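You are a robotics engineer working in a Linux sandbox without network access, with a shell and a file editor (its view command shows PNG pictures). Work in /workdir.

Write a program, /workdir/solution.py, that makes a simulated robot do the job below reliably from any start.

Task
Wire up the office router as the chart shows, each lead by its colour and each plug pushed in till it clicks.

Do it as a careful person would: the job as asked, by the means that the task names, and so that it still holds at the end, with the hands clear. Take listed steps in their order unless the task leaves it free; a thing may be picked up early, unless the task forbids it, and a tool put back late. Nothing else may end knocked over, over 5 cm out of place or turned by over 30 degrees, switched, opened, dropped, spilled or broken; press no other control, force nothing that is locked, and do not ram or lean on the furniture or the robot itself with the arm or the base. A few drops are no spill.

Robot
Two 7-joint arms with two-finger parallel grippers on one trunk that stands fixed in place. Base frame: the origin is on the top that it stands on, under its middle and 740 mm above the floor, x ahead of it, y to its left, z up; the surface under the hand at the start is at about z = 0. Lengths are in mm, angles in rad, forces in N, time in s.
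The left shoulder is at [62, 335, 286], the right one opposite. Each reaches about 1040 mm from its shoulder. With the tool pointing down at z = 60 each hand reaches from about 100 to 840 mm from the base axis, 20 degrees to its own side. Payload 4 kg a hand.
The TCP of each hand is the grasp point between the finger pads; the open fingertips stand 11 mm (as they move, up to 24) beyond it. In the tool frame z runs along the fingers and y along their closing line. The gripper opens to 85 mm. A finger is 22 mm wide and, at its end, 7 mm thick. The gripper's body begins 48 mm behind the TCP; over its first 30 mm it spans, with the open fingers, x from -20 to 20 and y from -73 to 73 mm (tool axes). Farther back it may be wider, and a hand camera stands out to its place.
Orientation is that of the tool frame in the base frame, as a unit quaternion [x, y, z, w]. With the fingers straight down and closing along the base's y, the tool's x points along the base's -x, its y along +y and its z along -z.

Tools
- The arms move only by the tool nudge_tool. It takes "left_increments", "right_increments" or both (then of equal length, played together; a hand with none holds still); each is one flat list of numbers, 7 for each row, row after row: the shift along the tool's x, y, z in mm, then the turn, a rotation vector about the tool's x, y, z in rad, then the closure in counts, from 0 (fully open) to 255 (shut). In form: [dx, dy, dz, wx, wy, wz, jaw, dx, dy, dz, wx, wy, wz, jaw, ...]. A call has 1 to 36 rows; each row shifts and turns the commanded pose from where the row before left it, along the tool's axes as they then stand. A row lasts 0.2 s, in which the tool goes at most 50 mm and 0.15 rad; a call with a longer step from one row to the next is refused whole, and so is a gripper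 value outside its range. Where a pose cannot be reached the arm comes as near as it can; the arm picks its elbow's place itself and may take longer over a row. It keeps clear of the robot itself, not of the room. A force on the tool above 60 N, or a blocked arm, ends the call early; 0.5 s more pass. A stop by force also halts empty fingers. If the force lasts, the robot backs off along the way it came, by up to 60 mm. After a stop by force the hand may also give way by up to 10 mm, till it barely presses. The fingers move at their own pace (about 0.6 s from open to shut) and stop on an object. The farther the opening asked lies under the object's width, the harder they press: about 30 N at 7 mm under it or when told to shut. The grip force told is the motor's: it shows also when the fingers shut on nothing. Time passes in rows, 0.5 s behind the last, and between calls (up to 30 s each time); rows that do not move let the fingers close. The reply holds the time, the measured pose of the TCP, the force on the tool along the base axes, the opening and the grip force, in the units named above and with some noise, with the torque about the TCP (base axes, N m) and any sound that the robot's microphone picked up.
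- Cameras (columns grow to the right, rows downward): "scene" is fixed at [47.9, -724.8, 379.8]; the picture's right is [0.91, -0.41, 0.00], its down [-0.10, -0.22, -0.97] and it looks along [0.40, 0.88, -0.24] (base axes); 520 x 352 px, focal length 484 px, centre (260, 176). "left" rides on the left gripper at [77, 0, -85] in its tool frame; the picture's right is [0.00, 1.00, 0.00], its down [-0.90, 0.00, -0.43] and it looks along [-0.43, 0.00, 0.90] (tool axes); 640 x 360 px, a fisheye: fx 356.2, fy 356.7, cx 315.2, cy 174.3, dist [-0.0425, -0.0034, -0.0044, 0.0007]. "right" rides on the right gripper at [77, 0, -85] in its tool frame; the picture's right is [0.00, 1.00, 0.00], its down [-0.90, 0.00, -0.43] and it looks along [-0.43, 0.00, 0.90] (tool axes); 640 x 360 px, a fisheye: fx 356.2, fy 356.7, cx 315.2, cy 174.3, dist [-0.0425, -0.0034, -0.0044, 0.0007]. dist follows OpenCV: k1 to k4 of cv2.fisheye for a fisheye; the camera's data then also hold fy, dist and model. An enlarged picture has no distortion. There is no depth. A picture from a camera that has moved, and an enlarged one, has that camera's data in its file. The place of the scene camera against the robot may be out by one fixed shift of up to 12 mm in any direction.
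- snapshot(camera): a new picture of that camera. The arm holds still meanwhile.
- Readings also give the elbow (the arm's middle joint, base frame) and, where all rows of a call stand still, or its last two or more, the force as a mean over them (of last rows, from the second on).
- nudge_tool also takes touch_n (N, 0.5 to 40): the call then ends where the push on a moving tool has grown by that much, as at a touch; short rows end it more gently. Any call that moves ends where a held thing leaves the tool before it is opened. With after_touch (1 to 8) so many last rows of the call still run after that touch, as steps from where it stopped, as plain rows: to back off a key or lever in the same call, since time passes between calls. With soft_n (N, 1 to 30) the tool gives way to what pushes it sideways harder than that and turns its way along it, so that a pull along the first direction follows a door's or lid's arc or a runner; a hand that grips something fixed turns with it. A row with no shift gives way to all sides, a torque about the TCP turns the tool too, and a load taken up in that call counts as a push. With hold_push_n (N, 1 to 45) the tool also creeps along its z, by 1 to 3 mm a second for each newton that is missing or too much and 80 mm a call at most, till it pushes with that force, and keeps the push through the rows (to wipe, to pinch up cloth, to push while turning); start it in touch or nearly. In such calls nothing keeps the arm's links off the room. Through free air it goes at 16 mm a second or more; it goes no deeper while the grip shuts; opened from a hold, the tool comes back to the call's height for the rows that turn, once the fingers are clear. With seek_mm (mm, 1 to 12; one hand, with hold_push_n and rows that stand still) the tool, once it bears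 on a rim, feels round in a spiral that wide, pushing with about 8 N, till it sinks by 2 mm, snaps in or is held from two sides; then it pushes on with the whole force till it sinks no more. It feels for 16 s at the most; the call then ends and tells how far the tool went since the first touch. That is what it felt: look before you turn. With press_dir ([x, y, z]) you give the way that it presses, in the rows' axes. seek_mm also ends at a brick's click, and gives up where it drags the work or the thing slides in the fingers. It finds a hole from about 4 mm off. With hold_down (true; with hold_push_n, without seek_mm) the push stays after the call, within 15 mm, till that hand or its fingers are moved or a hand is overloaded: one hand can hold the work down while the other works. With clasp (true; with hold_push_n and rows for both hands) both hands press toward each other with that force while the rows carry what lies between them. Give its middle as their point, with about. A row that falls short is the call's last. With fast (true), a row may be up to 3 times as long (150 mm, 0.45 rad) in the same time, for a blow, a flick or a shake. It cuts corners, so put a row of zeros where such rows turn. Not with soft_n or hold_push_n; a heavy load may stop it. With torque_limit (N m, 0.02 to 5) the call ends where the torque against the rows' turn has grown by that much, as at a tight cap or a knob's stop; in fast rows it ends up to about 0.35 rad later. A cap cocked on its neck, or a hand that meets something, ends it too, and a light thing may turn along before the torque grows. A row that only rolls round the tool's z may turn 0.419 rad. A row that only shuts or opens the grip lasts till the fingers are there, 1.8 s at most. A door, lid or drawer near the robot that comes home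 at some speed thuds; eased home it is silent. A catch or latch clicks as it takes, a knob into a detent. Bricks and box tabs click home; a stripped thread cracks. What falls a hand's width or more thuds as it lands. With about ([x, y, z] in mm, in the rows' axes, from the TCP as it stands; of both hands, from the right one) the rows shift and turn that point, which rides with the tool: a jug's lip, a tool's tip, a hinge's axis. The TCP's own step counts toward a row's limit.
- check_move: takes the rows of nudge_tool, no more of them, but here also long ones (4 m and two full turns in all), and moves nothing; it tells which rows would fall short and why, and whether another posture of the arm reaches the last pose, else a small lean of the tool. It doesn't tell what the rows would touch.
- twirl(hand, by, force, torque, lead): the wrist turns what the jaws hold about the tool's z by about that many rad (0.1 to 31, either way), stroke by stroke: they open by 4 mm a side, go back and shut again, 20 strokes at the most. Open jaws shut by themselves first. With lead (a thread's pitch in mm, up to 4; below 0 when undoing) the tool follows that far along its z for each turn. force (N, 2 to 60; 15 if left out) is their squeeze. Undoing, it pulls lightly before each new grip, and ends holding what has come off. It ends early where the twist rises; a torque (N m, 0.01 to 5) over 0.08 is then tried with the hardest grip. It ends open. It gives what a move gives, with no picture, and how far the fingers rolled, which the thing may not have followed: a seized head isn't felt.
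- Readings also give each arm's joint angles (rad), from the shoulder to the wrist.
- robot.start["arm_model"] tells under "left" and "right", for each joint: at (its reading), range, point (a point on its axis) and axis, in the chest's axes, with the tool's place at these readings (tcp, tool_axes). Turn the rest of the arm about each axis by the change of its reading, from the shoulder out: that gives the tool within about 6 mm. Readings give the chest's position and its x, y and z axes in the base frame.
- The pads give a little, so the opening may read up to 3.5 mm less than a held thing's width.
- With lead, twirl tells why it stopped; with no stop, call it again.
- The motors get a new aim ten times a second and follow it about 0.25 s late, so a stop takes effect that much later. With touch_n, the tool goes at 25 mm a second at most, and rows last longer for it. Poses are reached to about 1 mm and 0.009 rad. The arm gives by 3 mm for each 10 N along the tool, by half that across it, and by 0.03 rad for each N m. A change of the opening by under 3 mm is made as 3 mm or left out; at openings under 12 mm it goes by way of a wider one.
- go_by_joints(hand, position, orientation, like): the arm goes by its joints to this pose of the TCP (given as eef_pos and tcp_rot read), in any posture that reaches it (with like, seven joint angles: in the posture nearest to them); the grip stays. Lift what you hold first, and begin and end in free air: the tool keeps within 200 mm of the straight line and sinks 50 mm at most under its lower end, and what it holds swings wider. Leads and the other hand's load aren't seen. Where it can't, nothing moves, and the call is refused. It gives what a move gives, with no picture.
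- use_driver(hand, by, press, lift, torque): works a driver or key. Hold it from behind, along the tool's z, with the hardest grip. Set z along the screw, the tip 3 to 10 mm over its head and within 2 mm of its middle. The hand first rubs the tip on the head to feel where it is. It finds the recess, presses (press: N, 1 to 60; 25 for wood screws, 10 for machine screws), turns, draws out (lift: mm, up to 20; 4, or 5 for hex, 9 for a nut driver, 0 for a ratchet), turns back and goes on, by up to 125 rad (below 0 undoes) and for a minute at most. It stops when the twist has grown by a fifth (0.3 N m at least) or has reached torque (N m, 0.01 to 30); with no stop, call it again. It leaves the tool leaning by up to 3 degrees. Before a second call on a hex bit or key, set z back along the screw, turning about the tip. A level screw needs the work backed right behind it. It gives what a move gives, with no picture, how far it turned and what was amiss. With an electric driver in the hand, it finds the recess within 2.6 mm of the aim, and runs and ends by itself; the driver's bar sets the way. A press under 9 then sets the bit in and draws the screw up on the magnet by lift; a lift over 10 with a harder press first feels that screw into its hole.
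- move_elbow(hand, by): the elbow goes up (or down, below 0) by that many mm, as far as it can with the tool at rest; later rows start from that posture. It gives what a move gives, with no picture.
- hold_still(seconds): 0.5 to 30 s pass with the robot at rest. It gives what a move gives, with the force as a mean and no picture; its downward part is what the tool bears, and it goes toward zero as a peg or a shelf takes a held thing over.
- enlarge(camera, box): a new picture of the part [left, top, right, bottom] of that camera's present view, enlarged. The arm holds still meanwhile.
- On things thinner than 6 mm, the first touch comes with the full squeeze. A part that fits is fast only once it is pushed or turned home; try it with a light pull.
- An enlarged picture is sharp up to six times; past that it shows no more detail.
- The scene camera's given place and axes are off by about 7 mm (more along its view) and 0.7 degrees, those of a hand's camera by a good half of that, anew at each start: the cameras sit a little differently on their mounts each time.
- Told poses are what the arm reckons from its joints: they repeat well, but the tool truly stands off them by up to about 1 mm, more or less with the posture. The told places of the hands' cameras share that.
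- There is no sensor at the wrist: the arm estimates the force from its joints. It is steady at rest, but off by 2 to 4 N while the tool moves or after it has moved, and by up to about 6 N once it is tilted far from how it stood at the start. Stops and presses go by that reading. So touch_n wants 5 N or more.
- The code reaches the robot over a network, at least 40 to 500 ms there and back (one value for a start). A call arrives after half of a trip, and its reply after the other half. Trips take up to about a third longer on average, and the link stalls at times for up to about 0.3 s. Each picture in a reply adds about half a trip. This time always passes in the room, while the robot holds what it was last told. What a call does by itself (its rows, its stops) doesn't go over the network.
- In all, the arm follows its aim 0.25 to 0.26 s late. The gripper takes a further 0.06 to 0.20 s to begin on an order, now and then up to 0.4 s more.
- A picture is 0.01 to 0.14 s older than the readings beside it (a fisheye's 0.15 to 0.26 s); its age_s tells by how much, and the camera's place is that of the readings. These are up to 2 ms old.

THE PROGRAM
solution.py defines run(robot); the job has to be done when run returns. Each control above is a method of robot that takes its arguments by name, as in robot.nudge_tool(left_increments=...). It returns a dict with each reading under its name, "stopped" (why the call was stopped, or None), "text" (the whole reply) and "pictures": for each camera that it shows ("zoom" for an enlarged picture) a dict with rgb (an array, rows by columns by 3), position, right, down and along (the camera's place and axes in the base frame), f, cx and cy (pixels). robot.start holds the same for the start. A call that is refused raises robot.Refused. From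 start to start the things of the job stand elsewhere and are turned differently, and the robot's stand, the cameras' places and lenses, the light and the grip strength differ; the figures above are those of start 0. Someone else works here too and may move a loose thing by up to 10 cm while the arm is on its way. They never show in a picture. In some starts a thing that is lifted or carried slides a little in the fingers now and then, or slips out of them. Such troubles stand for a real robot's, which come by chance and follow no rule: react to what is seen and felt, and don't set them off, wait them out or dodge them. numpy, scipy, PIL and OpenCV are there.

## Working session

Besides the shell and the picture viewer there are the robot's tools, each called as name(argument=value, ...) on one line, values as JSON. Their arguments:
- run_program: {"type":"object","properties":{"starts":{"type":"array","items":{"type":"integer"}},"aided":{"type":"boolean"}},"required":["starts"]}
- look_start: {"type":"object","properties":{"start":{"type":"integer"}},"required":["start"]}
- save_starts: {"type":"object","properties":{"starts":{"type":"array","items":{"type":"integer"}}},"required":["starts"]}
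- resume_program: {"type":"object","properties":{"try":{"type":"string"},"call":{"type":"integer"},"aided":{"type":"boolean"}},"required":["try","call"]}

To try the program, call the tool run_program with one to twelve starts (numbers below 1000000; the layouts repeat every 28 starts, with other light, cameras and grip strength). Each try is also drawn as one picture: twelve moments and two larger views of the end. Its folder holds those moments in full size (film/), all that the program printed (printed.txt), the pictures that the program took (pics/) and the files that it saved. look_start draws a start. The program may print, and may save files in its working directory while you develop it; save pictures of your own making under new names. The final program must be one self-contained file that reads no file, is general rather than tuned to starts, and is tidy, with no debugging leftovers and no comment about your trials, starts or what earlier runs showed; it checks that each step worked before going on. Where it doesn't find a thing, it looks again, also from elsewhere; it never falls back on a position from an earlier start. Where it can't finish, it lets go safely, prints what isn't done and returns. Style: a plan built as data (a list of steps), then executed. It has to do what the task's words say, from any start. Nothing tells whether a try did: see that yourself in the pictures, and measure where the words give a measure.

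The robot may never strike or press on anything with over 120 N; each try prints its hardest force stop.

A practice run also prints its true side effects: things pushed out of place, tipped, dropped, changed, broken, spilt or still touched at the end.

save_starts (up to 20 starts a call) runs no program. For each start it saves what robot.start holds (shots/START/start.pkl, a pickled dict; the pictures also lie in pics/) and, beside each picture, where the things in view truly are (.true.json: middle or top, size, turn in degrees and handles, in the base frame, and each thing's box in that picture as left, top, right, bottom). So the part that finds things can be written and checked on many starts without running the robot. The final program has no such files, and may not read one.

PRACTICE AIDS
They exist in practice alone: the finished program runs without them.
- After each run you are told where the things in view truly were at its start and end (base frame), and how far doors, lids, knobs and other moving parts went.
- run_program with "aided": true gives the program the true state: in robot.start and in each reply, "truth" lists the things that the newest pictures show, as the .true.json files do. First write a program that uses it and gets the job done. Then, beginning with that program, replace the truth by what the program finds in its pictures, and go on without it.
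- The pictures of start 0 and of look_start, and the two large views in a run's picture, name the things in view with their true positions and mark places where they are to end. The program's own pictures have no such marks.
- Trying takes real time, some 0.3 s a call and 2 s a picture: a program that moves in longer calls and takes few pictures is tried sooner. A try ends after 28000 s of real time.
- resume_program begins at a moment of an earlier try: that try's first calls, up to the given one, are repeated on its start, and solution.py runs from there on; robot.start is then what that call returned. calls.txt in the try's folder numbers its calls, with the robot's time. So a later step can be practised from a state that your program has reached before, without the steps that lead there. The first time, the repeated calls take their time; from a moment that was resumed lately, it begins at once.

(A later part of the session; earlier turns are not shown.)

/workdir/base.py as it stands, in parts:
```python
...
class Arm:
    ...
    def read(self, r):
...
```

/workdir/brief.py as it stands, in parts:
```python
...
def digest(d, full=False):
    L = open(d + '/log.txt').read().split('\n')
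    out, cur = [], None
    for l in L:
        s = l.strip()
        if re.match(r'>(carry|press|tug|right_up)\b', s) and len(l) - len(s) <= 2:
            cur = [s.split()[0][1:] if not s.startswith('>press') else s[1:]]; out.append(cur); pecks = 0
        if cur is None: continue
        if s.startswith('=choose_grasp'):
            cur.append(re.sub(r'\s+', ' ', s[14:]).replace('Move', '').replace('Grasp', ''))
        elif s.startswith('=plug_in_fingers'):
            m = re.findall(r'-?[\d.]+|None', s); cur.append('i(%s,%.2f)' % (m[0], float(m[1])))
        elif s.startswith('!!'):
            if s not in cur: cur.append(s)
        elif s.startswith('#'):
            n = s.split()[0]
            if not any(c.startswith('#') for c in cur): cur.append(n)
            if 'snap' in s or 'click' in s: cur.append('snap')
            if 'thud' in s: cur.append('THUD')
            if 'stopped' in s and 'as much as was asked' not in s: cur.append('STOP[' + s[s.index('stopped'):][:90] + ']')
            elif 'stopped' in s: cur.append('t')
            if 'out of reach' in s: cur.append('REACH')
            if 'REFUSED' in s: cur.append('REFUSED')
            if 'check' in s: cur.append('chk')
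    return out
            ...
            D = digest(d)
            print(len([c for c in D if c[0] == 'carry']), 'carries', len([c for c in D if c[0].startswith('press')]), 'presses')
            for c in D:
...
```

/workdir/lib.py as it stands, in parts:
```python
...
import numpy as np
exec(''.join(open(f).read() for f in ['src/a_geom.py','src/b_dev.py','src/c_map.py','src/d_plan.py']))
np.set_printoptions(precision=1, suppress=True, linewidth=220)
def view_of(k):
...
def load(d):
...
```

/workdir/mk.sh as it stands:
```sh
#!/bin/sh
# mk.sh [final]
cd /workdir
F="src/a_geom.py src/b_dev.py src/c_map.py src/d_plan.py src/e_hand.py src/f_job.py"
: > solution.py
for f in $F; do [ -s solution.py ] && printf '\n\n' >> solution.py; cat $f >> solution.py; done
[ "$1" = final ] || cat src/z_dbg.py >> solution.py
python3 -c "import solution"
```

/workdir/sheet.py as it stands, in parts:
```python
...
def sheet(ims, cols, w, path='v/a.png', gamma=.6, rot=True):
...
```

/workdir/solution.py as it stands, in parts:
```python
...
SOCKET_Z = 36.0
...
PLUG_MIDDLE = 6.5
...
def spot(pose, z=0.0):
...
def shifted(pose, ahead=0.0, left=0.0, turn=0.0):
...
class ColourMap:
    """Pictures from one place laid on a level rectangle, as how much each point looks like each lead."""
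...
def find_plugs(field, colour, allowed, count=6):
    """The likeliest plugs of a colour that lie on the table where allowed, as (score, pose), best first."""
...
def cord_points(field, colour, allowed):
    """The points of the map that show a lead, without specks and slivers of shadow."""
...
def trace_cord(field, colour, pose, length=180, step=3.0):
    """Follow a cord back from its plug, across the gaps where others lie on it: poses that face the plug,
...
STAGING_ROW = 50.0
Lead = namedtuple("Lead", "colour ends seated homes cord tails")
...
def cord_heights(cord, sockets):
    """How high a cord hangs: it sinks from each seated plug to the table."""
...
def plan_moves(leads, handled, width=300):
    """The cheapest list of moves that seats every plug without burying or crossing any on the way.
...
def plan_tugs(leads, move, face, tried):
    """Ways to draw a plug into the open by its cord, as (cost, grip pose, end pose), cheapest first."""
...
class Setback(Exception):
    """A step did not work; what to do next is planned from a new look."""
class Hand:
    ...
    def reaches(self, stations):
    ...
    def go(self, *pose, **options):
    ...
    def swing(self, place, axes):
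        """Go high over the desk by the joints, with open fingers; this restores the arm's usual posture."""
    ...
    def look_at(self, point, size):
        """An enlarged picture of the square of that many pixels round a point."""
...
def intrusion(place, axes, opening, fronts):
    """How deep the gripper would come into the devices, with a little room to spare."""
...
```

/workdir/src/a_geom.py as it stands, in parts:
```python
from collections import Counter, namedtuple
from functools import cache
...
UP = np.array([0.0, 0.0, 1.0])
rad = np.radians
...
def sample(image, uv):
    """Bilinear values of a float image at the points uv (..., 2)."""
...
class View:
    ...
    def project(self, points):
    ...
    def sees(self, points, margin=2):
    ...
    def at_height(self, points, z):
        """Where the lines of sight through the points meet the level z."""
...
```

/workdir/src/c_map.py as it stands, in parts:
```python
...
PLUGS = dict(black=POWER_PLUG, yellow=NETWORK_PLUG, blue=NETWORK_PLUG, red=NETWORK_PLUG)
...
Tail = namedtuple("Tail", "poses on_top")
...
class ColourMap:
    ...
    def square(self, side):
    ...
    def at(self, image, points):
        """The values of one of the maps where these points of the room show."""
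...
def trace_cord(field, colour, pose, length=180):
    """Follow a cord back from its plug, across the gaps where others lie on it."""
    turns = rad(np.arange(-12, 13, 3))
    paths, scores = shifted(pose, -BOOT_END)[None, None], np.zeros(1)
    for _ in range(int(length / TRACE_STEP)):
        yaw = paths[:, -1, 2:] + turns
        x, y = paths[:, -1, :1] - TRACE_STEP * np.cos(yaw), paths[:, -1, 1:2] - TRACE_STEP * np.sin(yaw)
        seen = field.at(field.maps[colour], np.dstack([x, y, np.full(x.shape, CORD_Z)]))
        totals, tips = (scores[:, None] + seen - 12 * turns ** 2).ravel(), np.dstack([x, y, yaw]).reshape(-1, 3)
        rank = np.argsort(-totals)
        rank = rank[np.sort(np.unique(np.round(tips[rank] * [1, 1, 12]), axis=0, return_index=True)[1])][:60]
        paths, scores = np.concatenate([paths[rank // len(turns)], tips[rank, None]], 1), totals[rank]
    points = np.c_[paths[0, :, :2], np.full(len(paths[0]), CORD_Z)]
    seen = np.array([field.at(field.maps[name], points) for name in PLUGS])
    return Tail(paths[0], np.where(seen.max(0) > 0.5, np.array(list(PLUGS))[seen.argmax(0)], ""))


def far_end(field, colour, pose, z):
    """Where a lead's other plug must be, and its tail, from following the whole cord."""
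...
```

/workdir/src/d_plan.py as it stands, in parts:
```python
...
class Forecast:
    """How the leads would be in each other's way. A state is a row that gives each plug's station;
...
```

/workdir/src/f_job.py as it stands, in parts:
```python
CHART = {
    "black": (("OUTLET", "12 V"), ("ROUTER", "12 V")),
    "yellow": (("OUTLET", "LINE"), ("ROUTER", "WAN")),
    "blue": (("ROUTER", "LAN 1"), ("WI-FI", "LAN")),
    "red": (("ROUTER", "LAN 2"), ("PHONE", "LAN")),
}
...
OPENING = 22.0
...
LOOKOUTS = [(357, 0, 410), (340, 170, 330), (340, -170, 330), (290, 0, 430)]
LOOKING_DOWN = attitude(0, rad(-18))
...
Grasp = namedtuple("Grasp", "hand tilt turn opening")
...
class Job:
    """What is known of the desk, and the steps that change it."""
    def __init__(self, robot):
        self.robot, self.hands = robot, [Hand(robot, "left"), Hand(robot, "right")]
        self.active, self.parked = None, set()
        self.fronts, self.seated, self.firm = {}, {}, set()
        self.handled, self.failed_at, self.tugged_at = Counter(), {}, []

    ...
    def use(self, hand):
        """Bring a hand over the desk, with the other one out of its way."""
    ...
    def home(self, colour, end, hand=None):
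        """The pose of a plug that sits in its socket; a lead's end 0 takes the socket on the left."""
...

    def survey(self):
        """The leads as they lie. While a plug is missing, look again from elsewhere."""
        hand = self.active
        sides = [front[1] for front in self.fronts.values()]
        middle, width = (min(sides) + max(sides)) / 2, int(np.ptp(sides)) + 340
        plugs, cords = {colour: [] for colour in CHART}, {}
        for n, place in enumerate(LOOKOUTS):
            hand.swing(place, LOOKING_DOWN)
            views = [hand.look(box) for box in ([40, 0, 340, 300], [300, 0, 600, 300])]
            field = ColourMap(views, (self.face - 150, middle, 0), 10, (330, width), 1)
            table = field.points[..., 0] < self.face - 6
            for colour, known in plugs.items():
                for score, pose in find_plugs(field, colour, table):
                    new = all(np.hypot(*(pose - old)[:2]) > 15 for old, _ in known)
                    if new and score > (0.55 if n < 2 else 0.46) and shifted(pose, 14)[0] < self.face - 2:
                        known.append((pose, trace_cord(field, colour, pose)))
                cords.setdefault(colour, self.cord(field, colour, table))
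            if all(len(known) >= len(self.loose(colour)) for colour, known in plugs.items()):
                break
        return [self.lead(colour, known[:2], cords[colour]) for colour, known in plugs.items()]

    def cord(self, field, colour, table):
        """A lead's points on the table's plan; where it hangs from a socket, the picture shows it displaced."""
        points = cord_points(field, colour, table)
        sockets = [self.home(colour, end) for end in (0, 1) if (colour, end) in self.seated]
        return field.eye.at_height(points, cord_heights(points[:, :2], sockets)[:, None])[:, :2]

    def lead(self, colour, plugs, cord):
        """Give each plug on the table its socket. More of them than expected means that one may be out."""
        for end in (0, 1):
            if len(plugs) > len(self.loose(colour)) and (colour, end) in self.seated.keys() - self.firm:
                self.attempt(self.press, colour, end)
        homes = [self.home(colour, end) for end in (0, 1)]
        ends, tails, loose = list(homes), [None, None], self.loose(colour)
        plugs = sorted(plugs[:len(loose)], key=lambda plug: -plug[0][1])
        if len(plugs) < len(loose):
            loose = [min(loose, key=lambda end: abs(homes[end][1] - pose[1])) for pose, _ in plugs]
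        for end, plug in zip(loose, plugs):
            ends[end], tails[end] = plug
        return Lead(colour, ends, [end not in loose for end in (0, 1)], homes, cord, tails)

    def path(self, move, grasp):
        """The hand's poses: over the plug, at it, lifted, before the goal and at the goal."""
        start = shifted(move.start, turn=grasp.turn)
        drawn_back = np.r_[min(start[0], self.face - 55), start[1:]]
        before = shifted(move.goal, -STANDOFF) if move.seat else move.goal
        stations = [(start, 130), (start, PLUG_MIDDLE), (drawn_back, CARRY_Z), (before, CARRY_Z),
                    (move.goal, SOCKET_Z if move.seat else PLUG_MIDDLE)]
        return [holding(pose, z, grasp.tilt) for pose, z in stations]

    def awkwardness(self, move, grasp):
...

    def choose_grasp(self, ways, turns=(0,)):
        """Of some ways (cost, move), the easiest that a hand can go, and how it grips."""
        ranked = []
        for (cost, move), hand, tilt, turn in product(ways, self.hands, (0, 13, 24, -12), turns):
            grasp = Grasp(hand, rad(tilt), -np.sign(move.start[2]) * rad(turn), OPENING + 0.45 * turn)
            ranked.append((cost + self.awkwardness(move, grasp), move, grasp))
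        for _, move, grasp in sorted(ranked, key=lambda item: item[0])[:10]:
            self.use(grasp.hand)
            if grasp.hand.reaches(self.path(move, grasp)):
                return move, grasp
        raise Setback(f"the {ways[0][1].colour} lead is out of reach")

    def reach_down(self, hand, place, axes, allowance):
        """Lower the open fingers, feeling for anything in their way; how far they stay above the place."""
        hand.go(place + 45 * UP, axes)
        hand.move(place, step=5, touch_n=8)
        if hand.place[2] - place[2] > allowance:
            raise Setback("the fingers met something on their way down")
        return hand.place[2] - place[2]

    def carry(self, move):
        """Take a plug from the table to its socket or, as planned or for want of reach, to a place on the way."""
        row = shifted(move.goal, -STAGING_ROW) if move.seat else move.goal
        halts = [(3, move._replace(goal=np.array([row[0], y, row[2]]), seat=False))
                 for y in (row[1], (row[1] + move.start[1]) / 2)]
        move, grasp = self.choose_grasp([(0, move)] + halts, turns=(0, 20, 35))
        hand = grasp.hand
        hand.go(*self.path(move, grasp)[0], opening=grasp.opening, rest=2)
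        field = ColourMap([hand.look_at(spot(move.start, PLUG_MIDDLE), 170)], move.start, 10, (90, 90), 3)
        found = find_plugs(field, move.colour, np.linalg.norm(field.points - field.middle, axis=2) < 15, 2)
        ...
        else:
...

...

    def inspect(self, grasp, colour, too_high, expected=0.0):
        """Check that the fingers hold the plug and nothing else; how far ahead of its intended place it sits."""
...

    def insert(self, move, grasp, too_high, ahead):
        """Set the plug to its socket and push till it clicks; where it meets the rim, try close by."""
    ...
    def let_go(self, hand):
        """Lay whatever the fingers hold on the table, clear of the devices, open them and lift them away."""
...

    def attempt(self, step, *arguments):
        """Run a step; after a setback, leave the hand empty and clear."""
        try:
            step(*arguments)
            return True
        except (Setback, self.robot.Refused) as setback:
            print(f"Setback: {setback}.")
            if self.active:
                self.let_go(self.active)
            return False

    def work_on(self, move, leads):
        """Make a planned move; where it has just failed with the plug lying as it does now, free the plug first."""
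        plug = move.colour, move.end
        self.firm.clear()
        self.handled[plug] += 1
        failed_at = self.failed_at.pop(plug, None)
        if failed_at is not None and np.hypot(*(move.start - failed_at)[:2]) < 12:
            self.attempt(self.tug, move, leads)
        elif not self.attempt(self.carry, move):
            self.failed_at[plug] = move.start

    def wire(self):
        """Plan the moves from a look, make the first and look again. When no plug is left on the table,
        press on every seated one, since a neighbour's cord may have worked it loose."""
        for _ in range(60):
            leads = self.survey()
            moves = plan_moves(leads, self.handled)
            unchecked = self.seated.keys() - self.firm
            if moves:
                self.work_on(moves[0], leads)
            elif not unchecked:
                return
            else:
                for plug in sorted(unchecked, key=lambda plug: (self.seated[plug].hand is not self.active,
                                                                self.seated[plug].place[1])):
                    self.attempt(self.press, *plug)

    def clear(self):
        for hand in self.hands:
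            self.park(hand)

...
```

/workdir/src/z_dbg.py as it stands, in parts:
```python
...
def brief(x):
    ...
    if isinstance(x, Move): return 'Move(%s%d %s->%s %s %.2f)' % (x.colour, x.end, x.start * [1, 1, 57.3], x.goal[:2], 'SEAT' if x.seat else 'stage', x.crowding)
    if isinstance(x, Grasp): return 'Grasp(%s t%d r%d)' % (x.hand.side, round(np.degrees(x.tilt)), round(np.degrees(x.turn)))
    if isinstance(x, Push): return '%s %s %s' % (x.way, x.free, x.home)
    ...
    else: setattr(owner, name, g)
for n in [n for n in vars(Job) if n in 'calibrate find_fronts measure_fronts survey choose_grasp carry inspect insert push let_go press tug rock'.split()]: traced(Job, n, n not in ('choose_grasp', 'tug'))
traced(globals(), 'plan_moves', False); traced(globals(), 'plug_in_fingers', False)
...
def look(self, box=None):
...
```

```bash
cd /workdir && python3 - <<'E'
s = open('src/f_job.py').read()
def swap(a, b, new):
    global s
    s = s[:s.index(a)] + new + s[s.index(b):]

swap('    def survey(self)', '    def path(self', '''    def survey(self):
        """The leads as they lie. While a plug is missing, look again from elsewhere."""
        hand = self.active
        sides = [front[1] for front in self.fronts.values()]
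        middle, width = (min(sides) + max(sides)) / 2, int(np.ptp(sides)) + 340
        plugs, fields = {colour: [] for colour in CHART}, []
        for n, place in enumerate(LOOKOUTS):
            hand.swing(place, LOOKING_DOWN)
            views = [hand.look(box) for box in ([40, 0, 340, 300], [300, 0, 600, 300])]
            fields.append(field := ColourMap(views, (self.face - 150, middle, 0), 10, (330, width), 1))
            for colour, known in plugs.items():
                for score, pose in find_plugs(field, colour, self.table(field)):
                    new = all(np.hypot(*(pose - old)[:2]) > 15 for old, _ in known)
                    if new and score > (0.55 if n < 2 else 0.46) and shifted(pose, 14)[0] < self.face - 2:
                        known.append((pose, trace_cord(field, colour, pose)))
            if all(len(known) >= len(self.loose(colour)) for colour, known in plugs.items()):
                break
        return [self.lead(colour, known[:2], fields[0]) for colour, known in plugs.items()]

    def table(self, field):
        return field.points[..., 0] < self.face - 6

    def lead(self, colour, plugs, field):
        """Give each plug on the table its socket. More of them than expected means that one may be out;
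        one that is missing lies where the cord leads."""
        for end in (0, 1):
            if len(plugs) > len(self.loose(colour)) and (colour, end) in self.seated.keys() - self.firm:
                self.attempt(self.press, colour, end)
        homes, loose = [self.home(colour, end) for end in (0, 1)], self.loose(colour)
        sockets = [home for end, home in enumerate(homes) if end not in loose]
        known = [(pose, SOCKET_Z) for pose in sockets] + [(pose, PLUG_MIDDLE) for pose, _ in plugs]
        if len(known) == 1:
            plugs = plugs + [far_end(field, colour, *known[0])]
        ends, tails = list(homes), [None, None]
        for end, plug in zip(loose, sorted(plugs[:len(loose)], key=lambda plug: -plug[0][1])):
            ends[end], tails[end] = plug
        shows = cord_points(field, colour, self.table(field))
        cord = field.eye.at_height(shows, cord_heights(shows[:, :2], sockets)[:, None])[:, :2]
        return Lead(colour, ends, [tail is None for tail in tails], homes, cord, tails)

''')

swap('    def choose_grasp(self', '    def reach_down(self', '''    def choose_grasp(self, ways, turns=(0,)):
        """Of some ways (cost, move, opening), the easiest that a hand can go, and how it grips."""
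        ranked = []
        for (cost, move, opening), hand, tilt, turn in product(ways, self.hands, (0, 13, 24, -12), turns):
            grasp = Grasp(hand, rad(tilt), -np.sign(move.start[2]) * rad(turn), opening + 0.45 * turn)
            if intrusion(*self.path(move, grasp)[1], grasp.opening, self.fronts) < 3:
                ranked.append((cost + self.awkwardness(move, grasp), move, grasp))
        for _, move, grasp in sorted(ranked, key=lambda item: item[0])[:10]:
            self.use(grasp.hand)
            if grasp.hand.reaches(self.path(move, grasp)):
                return move, grasp
        raise Setback("no hand gets at the lead there")

''')

swap('    def carry(self', '    def inspect(self', '''    def pick_up(self, move):
        """Grip a plug for its move or, for want of reach, for a part of it. Where cords lie close by,
        the fingertips stay above them."""
        row = shifted(move.goal, -STAGING_ROW) if move.seat else move.goal
        halts = [(3, move._replace(goal=np.array([row[0], y, row[2]]), seat=False), OPENING)
                 for y in (row[1], (row[1] + move.start[1]) / 2)]
        move, grasp = self.choose_grasp([(0, move, OPENING)] + halts, turns=(0, 20, 35))
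        hand = grasp.hand
        hand.go(*self.path(move, grasp)[0], opening=grasp.opening, rest=2)
        field = ColourMap([hand.look_at(spot(move.start, PLUG_MIDDLE), 170)], move.start, 10, (90, 90), 3)
        found = find_plugs(field, move.colour, np.linalg.norm(field.points - field.middle, axis=2) < 15, 2)
        if not found or found[0][0] < 0.45 or np.abs((found[0][1] - move.start) / [8, 8, 0.3]).max() > 1:
            raise Setback(f"the {move.colour} plug is not where it was seen")
        move = move._replace(start=found[0][1], goal=self.home(move.colour, move.end, hand) if move.seat else move.goal)
        place, axes = self.path(move, grasp)[1]
        self.reach_down(hand, place + 2.5 * (move.crowding > 0.15) * UP, axes, 5)
        too_high = hand.place[2] - place[2]
        hand.move(opening=0)
        return move, grasp, too_high, self.inspect(grasp, move.colour, too_high)

    def deliver(self, move, grasp, too_high, ahead):
        """Carry the plug to its goal. One that is held too far askew for its socket is laid down before it."""
        hand, (_, (place, _), lifted, before, _) = grasp.hand, self.path(move, grasp)
        hand.go(place + [0.4 * (lifted[0][0] - place[0]), 0, 12], step=10)
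        hand.go(lifted[0] + too_high * UP, step=15)
        hand.go(before[0] + too_high * UP, before[1], step=20, turn=0.08, touch_n=15)
        if move.seat and abs(ahead) < 5.5:
            self.insert(move, grasp, too_high, ahead)
        else:
            self.let_go(hand)

    def tug(self, move, leads):
        """Draw a plug that the fingers cannot get at into the open by its cord."""
        ways = []
        for cost, hold, end, opening in plan_tugs(leads, move, self.face, self.tugged_at)[:30]:
            flip = -np.pi * np.round((hold[2] + end[2]) / (2 * np.pi))
            start, goal = shifted(hold, turn=flip), shifted(end, turn=flip)
            ways.append((cost, move._replace(start=start, goal=goal, seat=False), opening))
        move, grasp = self.choose_grasp(ways)
        hand, (over, (place, axes), _, _, (end, end_axes)) = grasp.hand, self.path(move, grasp)
        self.tugged_at.append(move.start)
        hand.go(*over, opening=grasp.opening)
        self.reach_down(hand, place - (2 + 9 * abs(np.sin(grasp.tilt))) * UP, axes, 3)
        hand.move(opening=0)
        if hand.gap < 1:
            raise Setback(f"the fingers missed the {move.colour} cord")
        hand.go(place + 8 * UP, step=10)
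        hand.move(end + 8 * UP, end_axes, step=10, turn=0.08, touch_n=7)
        self.let_go(hand)

''')
s = s.replace('''        """Lower the open fingers, feeling for anything in their way; how far they stay above the place."""''', '''        """Lower the open fingers, feeling for anything in their way."""''')
s = s.replace("        return hand.place[2] - place[2]\n", "")

swap('    def attempt(self', '    def clear(self', '''    def attempt(self, step, *arguments):
        """Run a step and give its result; after a setback give False, and leave the hand empty and clear."""
        try:
            return step(*arguments) or True
        except (Setback, self.robot.Refused) as setback:
            print(f"Setback: {setback}.")
            if self.active:
                self.let_go(self.active)
            return False

    def work_on(self, move, leads):
        """Make a planned move; where the plug has given trouble lying as it does now, free it first."""
        plug = move.colour, move.end
        self.firm.clear()
        self.handled[plug] += 1
        self.in_vain[plug] += 1
        if sum(weight for pose, weight in self.troubles[plug] if np.hypot(*(move.start - pose)[:2]) < 12) >= 1:
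            self.troubles[plug].clear()
            self.attempt(self.tug, move, leads)
        elif not (held := self.attempt(self.pick_up, move)):
            self.troubles[plug].append((move.start, 1))
        elif not self.attempt(self.deliver, *held):
            self.troubles[plug].append((move.start, 0.5))
        else:
            self.in_vain[plug] = 0

    def wire(self):
        """Plan the moves from a look, make the first and look again; a stubborn plug waits its turn. When
        none is left on the table, press on every seated one, since a cord may have worked it loose."""
        for _ in range(60):
            leads = self.survey()
            moves = plan_moves(leads, self.handled)
            unchecked = self.seated.keys() - self.firm
            if moves:
                self.work_on(min(moves, key=lambda move: self.in_vain[move.colour, move.end] // 5), leads)
            elif not unchecked:
                return
            else:
                for plug in sorted(unchecked, key=lambda plug: (self.seated[plug].hand is not self.active,
                                                                self.seated[plug].place[1])):
                    self.attempt(self.press, *plug)

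''')
s = s.replace("self.handled, self.failed_at, self.tugged_at = Counter(), {}, []", "self.handled, self.in_vain, self.troubles, self.tugged_at = Counter(), Counter(), defaultdict(list), []")
open('src/f_job.py', 'w').write(s)
s = open('src/a_geom.py').read()
s = s.replace("import Counter, namedtuple", "import Counter, defaultdict, namedtuple")
open('src/a_geom.py', 'w').write(s)
s = open('src/z_dbg.py').read()
s = s.replace("choose_grasp carry inspect", "choose_grasp pick_up deliver inspect").replace("n not in ('choose_grasp', 'tug')", "n not in ('choose_grasp', 'tug', 'deliver')")
s = s.replace("'Grasp(%s t%d r%d)' % (x.hand.side, round(np.degrees(x.tilt)), round(np.degrees(x.turn)))", "'Grasp(%s t%d r%d o%d)' % (x.hand.side, round(np.degrees(x.tilt)), round(np.degrees(x.turn)), x.opening)")
open('src/z_dbg.py', 'w').write(s)
s = open('brief.py').read()
s = s.replace("(carry|press|tug|right_up)", "(carry|pick_up|press|tug)").replace("c[0] == 'carry'", "c[0] in ('carry', 'pick_up')").replace("if 'thud' in s", "if ' pop' in s: cur.append('POP')\n            if 'thud' in s").replace("!!|THUD", "!!|POP|rock|THUD")
s = s.replace("        elif s.startswith('!!'):", "        elif s.startswith('>rock'): cur.append('rock')\n        elif s.startswith('!!'):")
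open('brief.py', 'w').write(s)
E
./mk.sh
cat > t16.py <<'E'
# replan offline from the surveys of a run: t16.py RUN pic [pic ...]
import sys, re, time
from lib import load, view_of
from solution import *
import solution as S
from sheet import sheet
d = 'runs/' + sys.argv[1]; K = load(d)
class R:
    start = None; Refused = Exception
def job_at(i):
    job = Job.__new__(Job)
    T = [t for k in K[-8:] for t in k['truth'] if 'plug' in t['name'] and t['centre'][2] > 30]
    off = 0 if any(abs(t['centre'][1] - 293) < 3 or abs(t['centre'][1] + 240) < 3 for t in T) else -50
    job.fronts = {n: np.array([444.6, y + off, 0.]) for n, y in (('OUTLET', 270), ('ROUTER', 70), ('WI-FI', -120), ('PHONE', -270))}
    job.seated = {}; job.firm = set(); job.handled = Counter()
    for c in CHART:
        for e in 0, 1:
            h = job.home(c, e)
            if any(t['name'] == c + ' plug' and np.hypot(*(t['centre'][:2] - h[:2])) < 6 and t['centre'][2] > 30 for k in K[i:i + 2] for t in k['truth']): job.seated[c, e] = None; job.firm.add((c, e))
    return job
def leads_at(i):
    job = job_at(i)
    sides = [f[1] for f in job.fronts.values()]
    field = ColourMap([view_of(K[i]), view_of(K[i + 1])], (job.face - 150, (min(sides) + max(sides)) / 2, 0), 10, (330, int(np.ptp(sides)) + 340), 1)
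    out = []
    for c in CHART:
        known = [(p, trace_cord(field, c, p)) for s, p in find_plugs(field, c, job.table(field)) if s > 0.55 and shifted(p, 14)[0] < job.face - 2]
        out.append(job.lead(c, known[:2], field))
    return job, out
def top(i):
    views = [view_of(K[i]), view_of(K[i + 1])]
    X, Y = np.meshgrid(np.arange(470, 130, -1.), np.arange(400, -400, -1.), indexing='ij')
    P = np.dstack([X, Y, np.full(X.shape, 5.)]); im = np.zeros(P.shape, np.float32)
    for v in views:
        s = v.sees(P); im[s] = sample(v.rgb, v.project(P))[s]
    return np.ascontiguousarray(im.astype(np.uint8))
px = lambda p: (int(400 - p[1]), int(470 - p[0]))
if __name__ == '__main__':
    ims = []
    for i in map(int, [a for a in sys.argv[2:] if a != 'tug']):
        job, leads = leads_at(i); t = time.time()
        moves = plan_moves(leads, job.handled); F = Forecast(leads)
        print(i, '%.1fs' % (time.time() - t), 'on:', ['%s%d<%s%d %.1f' % (leads[a // 2].colour, a % 2, leads[b // 2].colour, b % 2, F.seen_on[a, b]) for a, b in zip(*np.nonzero(F.seen_on))])
        print('   ', ' '.join('%s%d%s' % (m.colour, m.end, '' if m.seat else '@%d' % m.goal[1]) for m in moves))
        im = top(i)
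        for l in leads:
            for e, tl in enumerate(l.tails):
                if tl:
                    cv2.circle(im, px(l.ends[e]), 9, (255, 0, 255), 1)
                    for p, c in zip(*tl):
                        if c != l.colour: cv2.circle(im, px(p), 1, (0, 255, 0) if c else (255, 255, 255), -1)
        if 'tug' in sys.argv and moves:
            t = time.time(); w = plan_tugs(leads, moves[0], job.face, [])
            print('    tug %.1fs' % (time.time() - t), [(round(c, 1), h[:2], e[:2], o) for c, h, e, o in w[:2]])
            for c, h, e, o in w[:1]:
                cv2.arrowedLine(im, px(h), px(e), (255, 0, 255), 1)
                for s in 1, -1: cv2.line(im, px(shifted(h, 11, s * (o / 2 + 3.5))), px(shifted(h, -11, s * (o / 2 + 3.5))), (0, 255, 255), 6)
        ims.append((i, im))
    sheet(ims, 2, 780, rot=False)
E
python3 t16.py 016_start67 12 35 48 53 58 69
```

```text
12 3.1s on: ['black0<yellow0 0.7', 'red1<blue0 0.7']
    yellow0@257 black0@143 yellow0 black0 black1 blue1 red1@-250 red0@-108 red1 yellow1 blue0 red0
35 1.3s on: ['red1<blue0 0.7']
    blue1 red1@-250 red0@-108 red1 blue0 red0 yellow1
48 0.7s on: ['blue0<red0 1.0']
    red0@-28 blue0@35 red1 red0 blue0 yellow1
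53 0.4s on: ['blue0<red0 1.0', 'red0<blue0 0.5']
    blue0 red0 yellow1
58 0.1s on: ['red0<blue0 0.9']
    red0 yellow1
69 0.0s on: ['red0<blue0 0.9']
    red0
```

View /workdir/v/a.png

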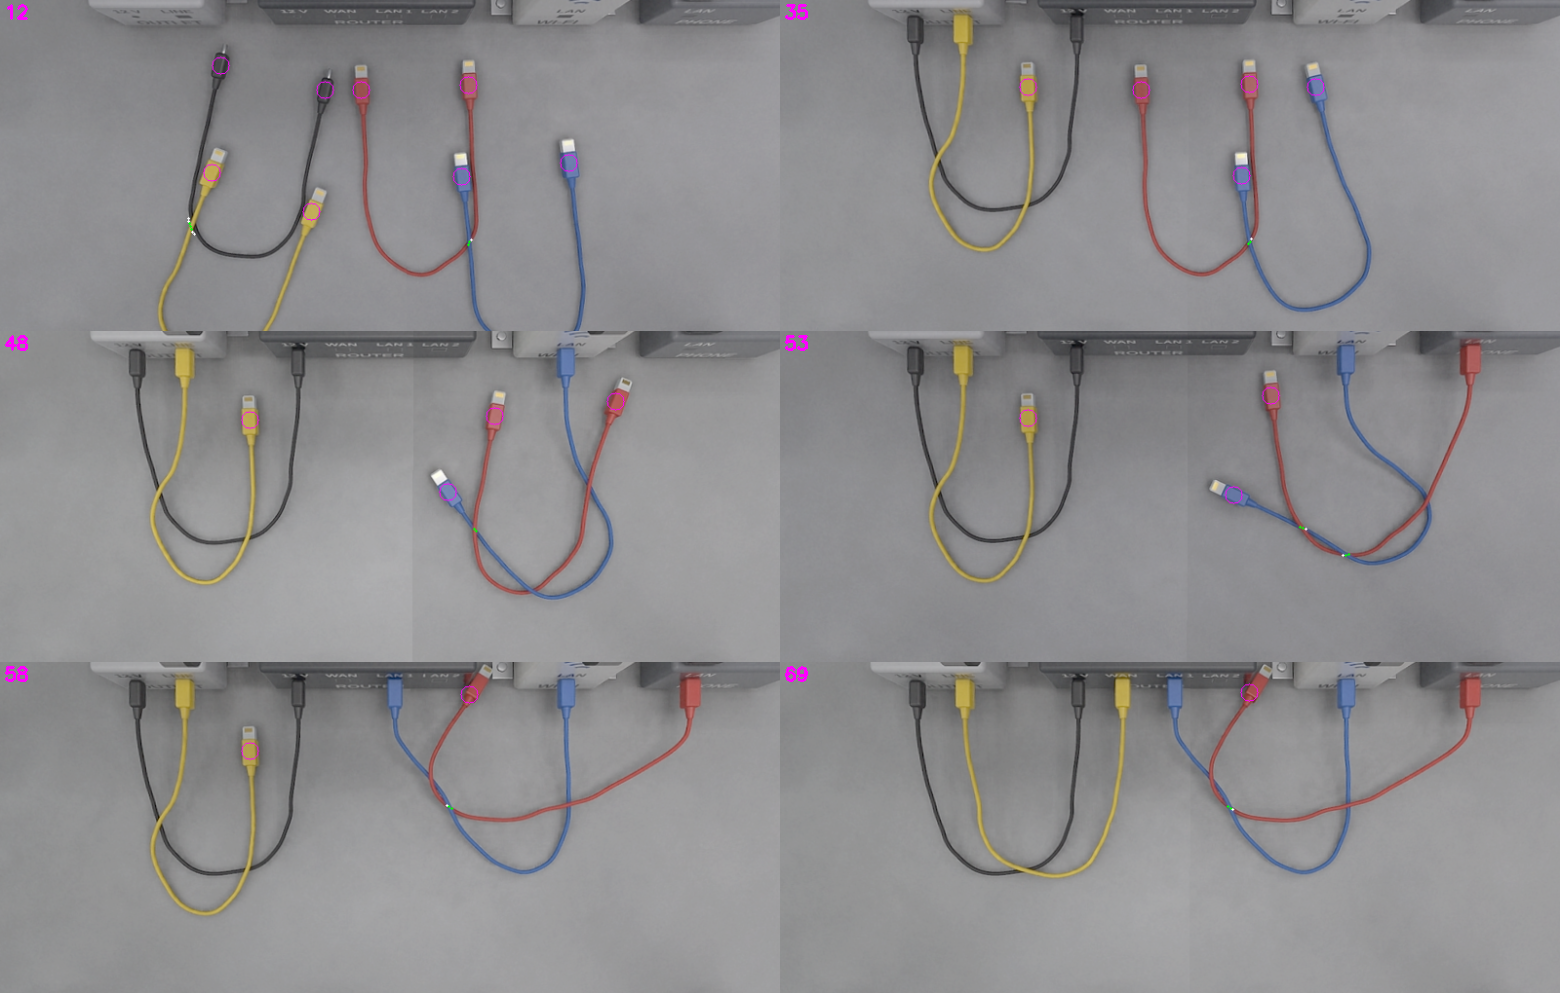

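```bash
cd /workdir && python3 t16.py 016_start68 12 31 tug && cp v/a.png v/b1.png && python3 t16.py 015_start37 12 29 101 122 tug && python3 -c "
import cv2, numpy as np
cv2.imwrite('v/a.png', np.vstack([cv2.imread('v/b1.png'), cv2.imread('v/a.png')]))"
```

```text
12 3.9s on: ['black1<blue0 0.8', 'black1<red0 1.0', 'red0<blue0 0.6']
    blue0@-105 red0 yellow0@317 yellow1@165 black0 black1 blue0 blue1@-110 red1 blue1 yellow1 yellow0
    tug 0.1s [(np.float64(2.5), array([236.9, -52.6]), array([203.3, -82.6]), 30), (np.float64(2.6), array([236.9, -52.6]), array([ 180.9, -102.5]), 30)]
31 1.7s on: ['red0<black1 1.0', 'red0<blue0 1.0']
    red1@-110 blue1 blue0 red0 red1 yellow1
    tug 0.1s [(np.float64(1.7), array([ 284.1, -106.2]), array([246.9, -80.8]), 22), (np.float64(1.8), array([ 276.7, -101.1]), array([239.5, -75.7]), 22)]
12 5.3s on: []
    red1@-110 red0 yellow0@317 black0 black1 blue1@-250 blue0 blue1 red1 yellow1 yellow0
    tug 0.1s [(np.float64(1.3), array([282.7, -63.4]), array([237.8, -66.7]), 22), (np.float64(1.3), array([309.7, -62.5]), array([264.7, -63.4]), 14)]
29 2.8s on: ['black1<red0 1.0', 'black1<red1 0.8']
    yellow0@317 black1 blue0 blue1 black0 red1 yellow1 yellow0
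    tug 0.1s [(np.float64(1.6), array([339.6, 314.3]), array([297.1, 328.9]), 22), (np.float64(1.6), array([339.6, 314.3]), array([268.7, 338.6]), 22)]
101 0.3s on: ['black1<yellow1 1.0']
    black1 red1 blue1
    tug 0.0s [(np.float64(13.6), array([261. ,  97.3]), array([184.5, 176.3]), 14), (np.float64(13.7), array([261. ,  97.3]), array([234.3, 204. ]), 14)]
122 0.0s on: ['black1<yellow1 1.0', 'black1<blue0 0.4']
    black1 red1
    tug 0.1s [(np.float64(17.7), array([330.1,  78.3]), array([302.6,  42.7]), 14), (np.float64(17.9), array([330.1,  78.3]), array([284.2,  18.9]), 14)]
```

View /workdir/v/a.png

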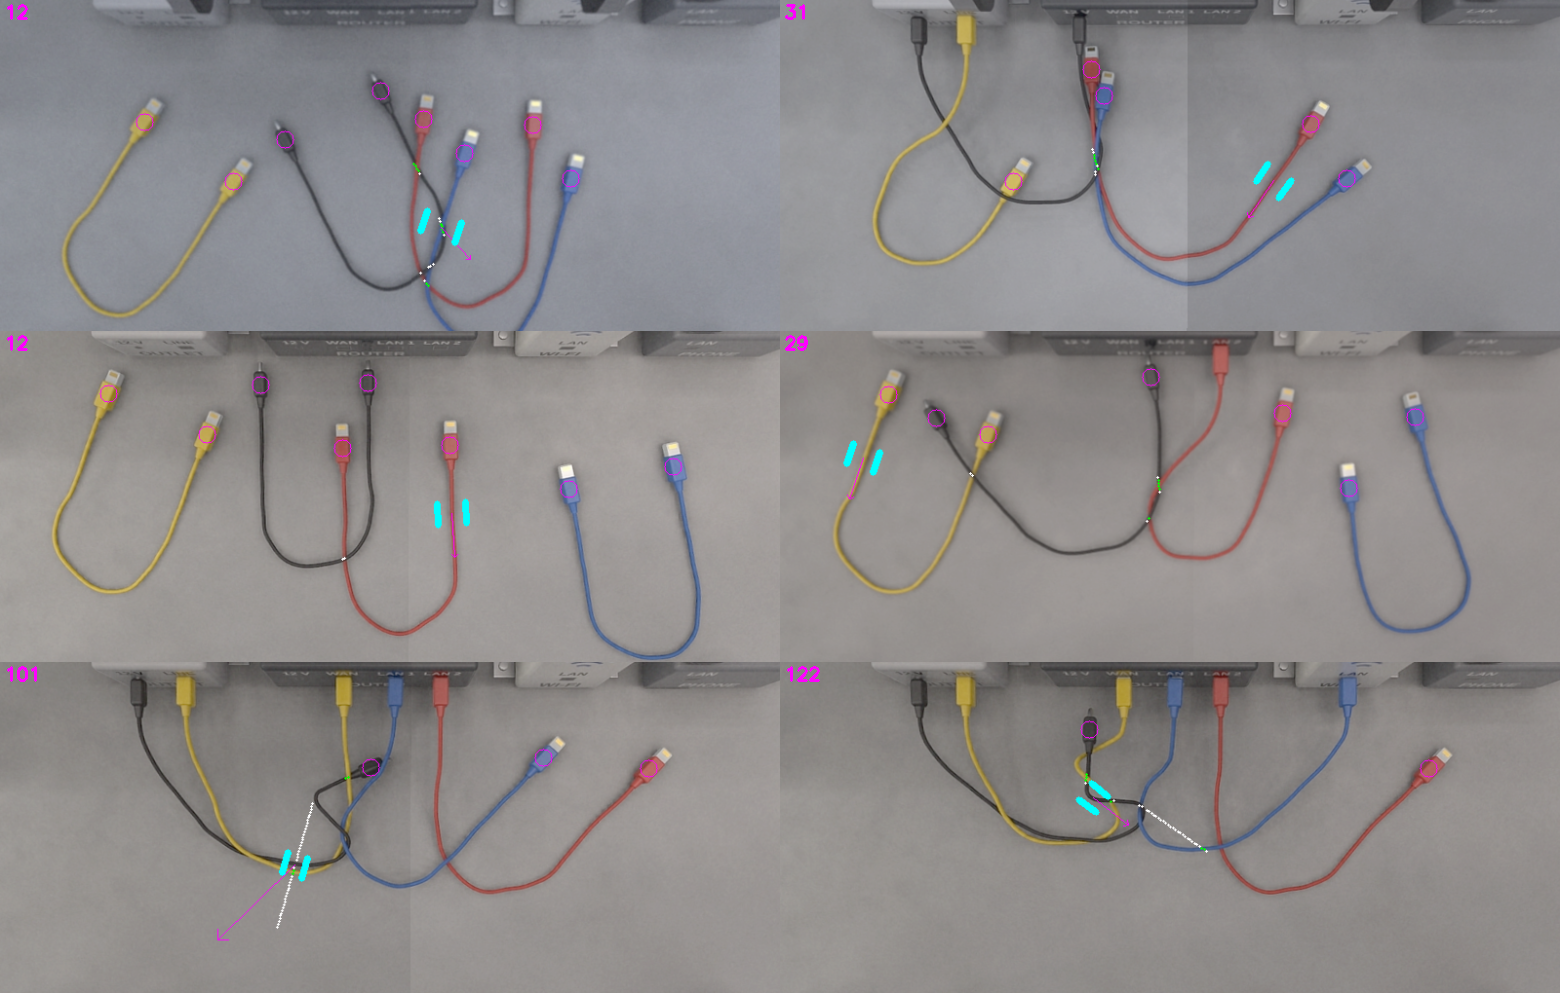

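```bash
cd /workdir && python3 - <<'E'
s = open('src/c_map.py').read()
s = s.replace("turns = rad(np.arange(-12, 13, 3))", "turns = rad([-20, -14, -9, -5, -2, 0, 2, 5, 9, 14, 20])").replace("seen - 12 * turns ** 2", "seen - 9 * turns ** 2")
s = s.replace('''    seen = np.array([field.at(field.maps[name], points) for name in PLUGS])
    return Tail(paths[0], np.where(seen.max(0) > 0.5, np.array(list(PLUGS))[seen.argmax(0)], ""))
''', '''    seen = np.array([field.at(field.maps[name], points) for name in PLUGS])
    in_gaps = np.where(field.at(cv2.dilate(field.maps["black"], field.square(11)), points) > 0.5, "black", "")
    return Tail(paths[0], np.where(seen.max(0) > 0.5, np.array(list(PLUGS))[seen.argmax(0)], in_gaps))
''')
open('src/c_map.py', 'w').write(s)
E
./mk.sh; python3 t16.py 016_start68 12 31 && cp v/a.png v/b1.png && python3 t16.py 015_start37 12 29 101 122 tug && python3 -c "
import cv2, numpy as np
cv2.imwrite('v/a.png', np.vstack([cv2.imread('v/b1.png'), cv2.imread('v/a.png')]))"
```

```text
12 3.9s on: ['black1<red0 1.0', 'blue0<black1 1.0', 'red0<black1 0.7', 'red0<blue0 0.6']
    yellow0@317 yellow1@185 black0@103 black0 black1 blue0@-105 red0 blue0 blue1@-110 red1 blue1 yellow1 yellow0
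31 1.6s on: ['blue0<black1 1.0', 'red0<black1 1.0', 'red0<blue0 1.0']
    red1@-110 blue1 blue0 red0 red1 yellow1
12 5.2s on: []
    red1@-110 red0 yellow0@317 black0 black1 blue1@-250 blue0 blue1 red1 yellow1 yellow0
    tug 0.1s [(np.float64(1.3), array([282.7, -63.5]), array([237.7, -64.4]), 22), (np.float64(1.4), array([273.7, -63.9]), array([228.8, -66.4]), 22)]
29 2.6s on: ['black0<yellow1 1.0', 'black1<red0 1.0', 'black1<red1 0.8']
    yellow0@297 black1 blue0 blue1 yellow1 yellow0 black0 red1
    tug 0.1s [(np.float64(1.6), array([339.7, 314.4]), array([297.4, 329.8]), 22), (np.float64(1.6), array([331.3, 317.5]), array([289. , 332.9]), 22)]
101 0.3s on: ['black1<yellow1 1.0', 'black1<blue0 1.0']
    black1 red1 blue1
    tug 0.1s [(np.float64(11.5), array([321.2,  74.6]), array([229.9, 135.9]), 14), (np.float64(12.3), array([329.8,  76.4]), array([253.3, 155.4]), 40)]
122 0.0s on: ['black1<yellow1 1.0', 'black1<blue0 1.0']
    black1 red1
    tug 0.1s [(np.float64(17.9), array([331.4,  81.7]), array([295.6,  54.4]), 30), (np.float64(18.0), array([357.2,  84.6]), array([313. ,  92.9]), 22)]
```

View /workdir/v/a.png

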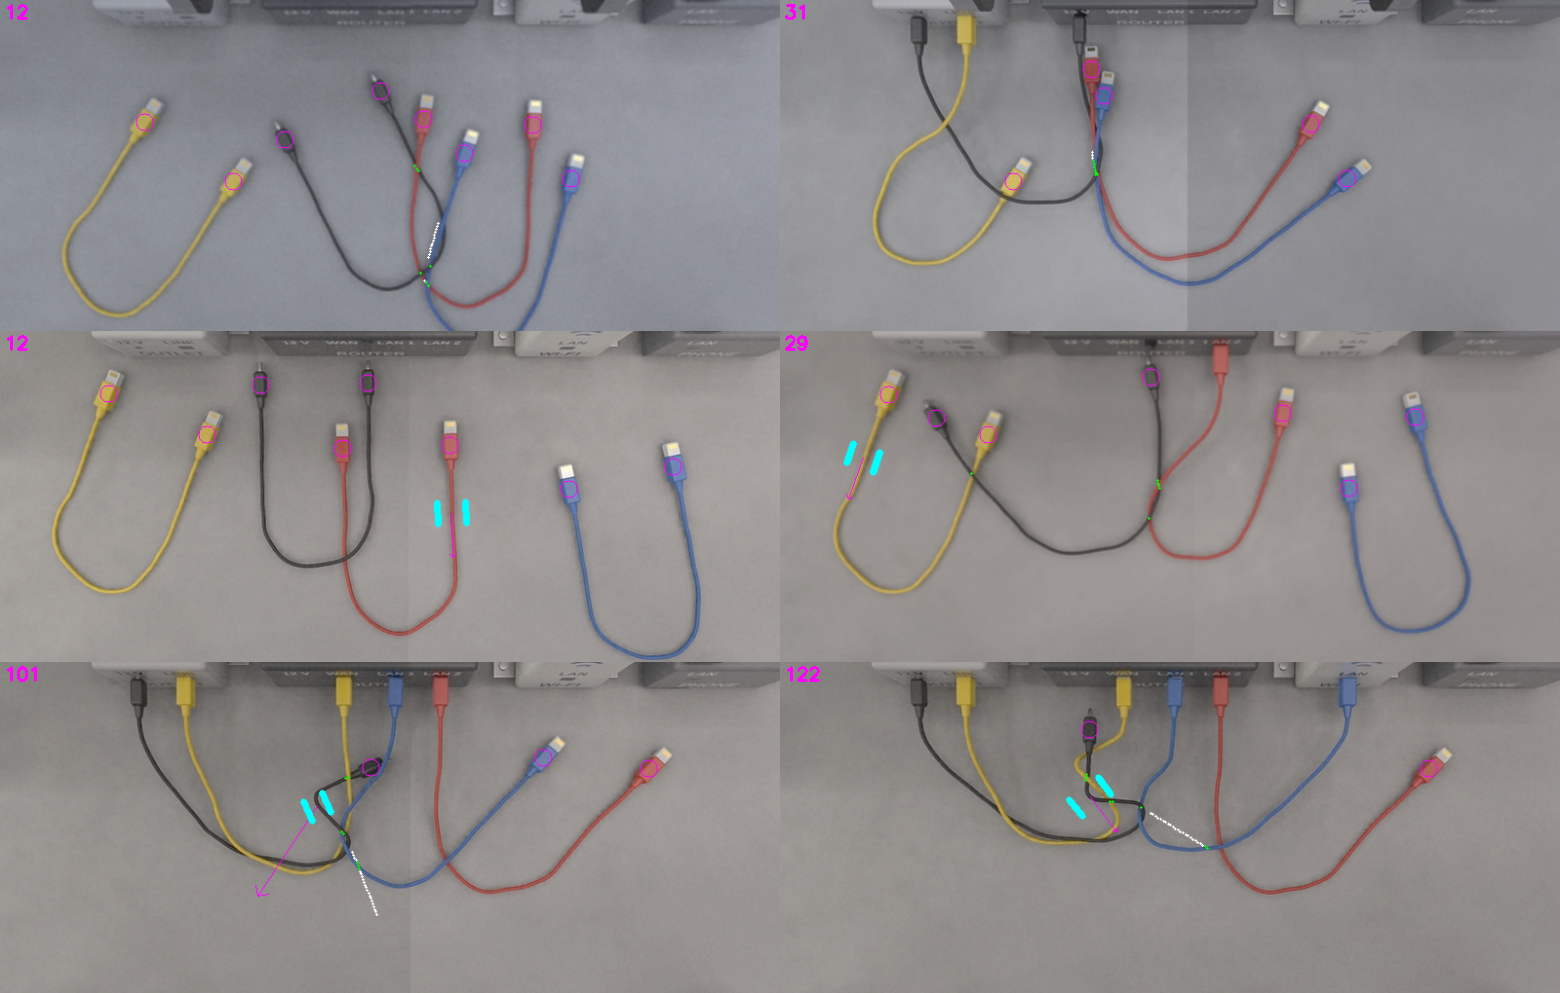

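```bash
cd /workdir && cat > t17.py <<'E'
import sys
sys.argv = ['', sys.argv[1]] + sys.argv[2:]
from t16 import *
ims = []
for i in map(int, sys.argv[2:]):
    job = job_at(i); sides = [f[1] for f in job.fronts.values()]
    field = ColourMap([view_of(K[i]), view_of(K[i + 1])], (job.face - 150, (min(sides) + max(sides)) / 2, 0), 10, (330, int(np.ptp(sides)) + 340), 1)
    table = cv2.medianBlur(np.clip(field.light * 120, 1, 255).astype(np.uint8), 41) / np.float32(120)
    _, leads = leads_at(i)
    for l in leads:
        for e, t in enumerate(l.tails):
            if t:
                v = field.at(field.light / table, np.c_[t.poses[:, :2], np.full(len(t.poses), 3.)])
                print(i, l.colour[:3], e, ''.join('%x' % min(15, int(x * 10)) for x in v))
    im = field.light / table
    ims.append((i, np.dstack([np.clip(im * 180, 0, 255)] * 3).transpose(1, 0, 2)[::-1, ::-1][:, 200:600].copy()))
    ims.append((i, top(i)[:, 230:630].copy()))
sheet(ims, 2, 780, rot=False)
E
python3 t17.py 016_start68 12; cp v/a.png v/b1.png;  python3 t17.py 015_start37 12 29
```

```text
12 bla 0 4434433333333333333333333333333333333333333333333333333333333
12 bla 1 444444444444333344469b733334444444433345677677877888888876434
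12 yel 0 babbccccccccccccddddeddeededddddcccddddddccccddddccbccdcccddd
12 yel 1 cdddcccdddeddddeeeedeeeeeeddeeeddedeeeeeeeeeddddeeeddddedddee
12 blu 0 aaaaaaaabbaaaaaaaabbaababaaaa986468abbbaaaaaaaaaaaa9aaaaaaaa9
12 blu 1 9888999a99999aa9a9999999999999999999989999aa99999999888888888
12 red 0 ccbbbbabbbbbbabaaaaaaaaaaaaaabaaaaaaaaaaabb974797a99abbbbaaaa
12 red 1 aaaaaaaaaaaaaaaaaa999aaa9999999aa9999999a99aaaaaaaaaaaaaaaaaa
12 bla 0 3321222232223222222223333333333333232122223222333322332222332
12 bla 1 5544333333333332222223333333444444443332333333333344443433332
12 yel 0 b8aabbdddcccbbcbcbbbbba9aaaccdccbbbbbbbbba8888889aabbbbbbbccc
12 yel 1 cbbccbbcbccccdccddcdcccccddddddddcbbbbbbbbcbddeeeffeefeeeeddc
12 blu 0 a9aaaaaabbbaaa9aaaa9998999a999aaaa9aaaa999aa999999aaa99999aaa
12 blu 1 9789aaaaaaaaabaaaaaaaaaa9a9aaaaaaaaaaaaaaaaaaaaaaaaaaaaa99aba
12 red 0 cbbbbbaaa9999aaaaaabbaaabbccb539aaaaaaaaba99aaabbbbbaaaabaaba
12 red 1 cbbcccbbbbbbbbaabbbbbbbbbbbabbbaaaaaaaaabbabbbbbbaaaaabbbbbbb
29 bla 0 4443333333443354433333333333333333333333333333333333333333334
29 bla 1 4443344343334433333334434445aa6554444445444444443333333333333
29 yel 0 999abccbccbbbcccccccccccccdddcdcbbaaaa9aa9abbcccbbbbbbcccccdd
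29 yel 1 edeedc67ddddddddddddddcdccddddddccdcdddddddeeeeeeedccdddddddd
29 blu 0 a99aaa9aaaaa99999999999999a9999999999999999999aaaaaaaaa99999a
29 blu 1 98999aaaaaaaaaaaaaa9999999999999999999999999999988888889999aa
29 red 1 bbbbbbbbbbbaababaaaaaaaaaaaaaaaaaaaaaaaaaaaaaaaaaaaaaaaaaaaaa
```

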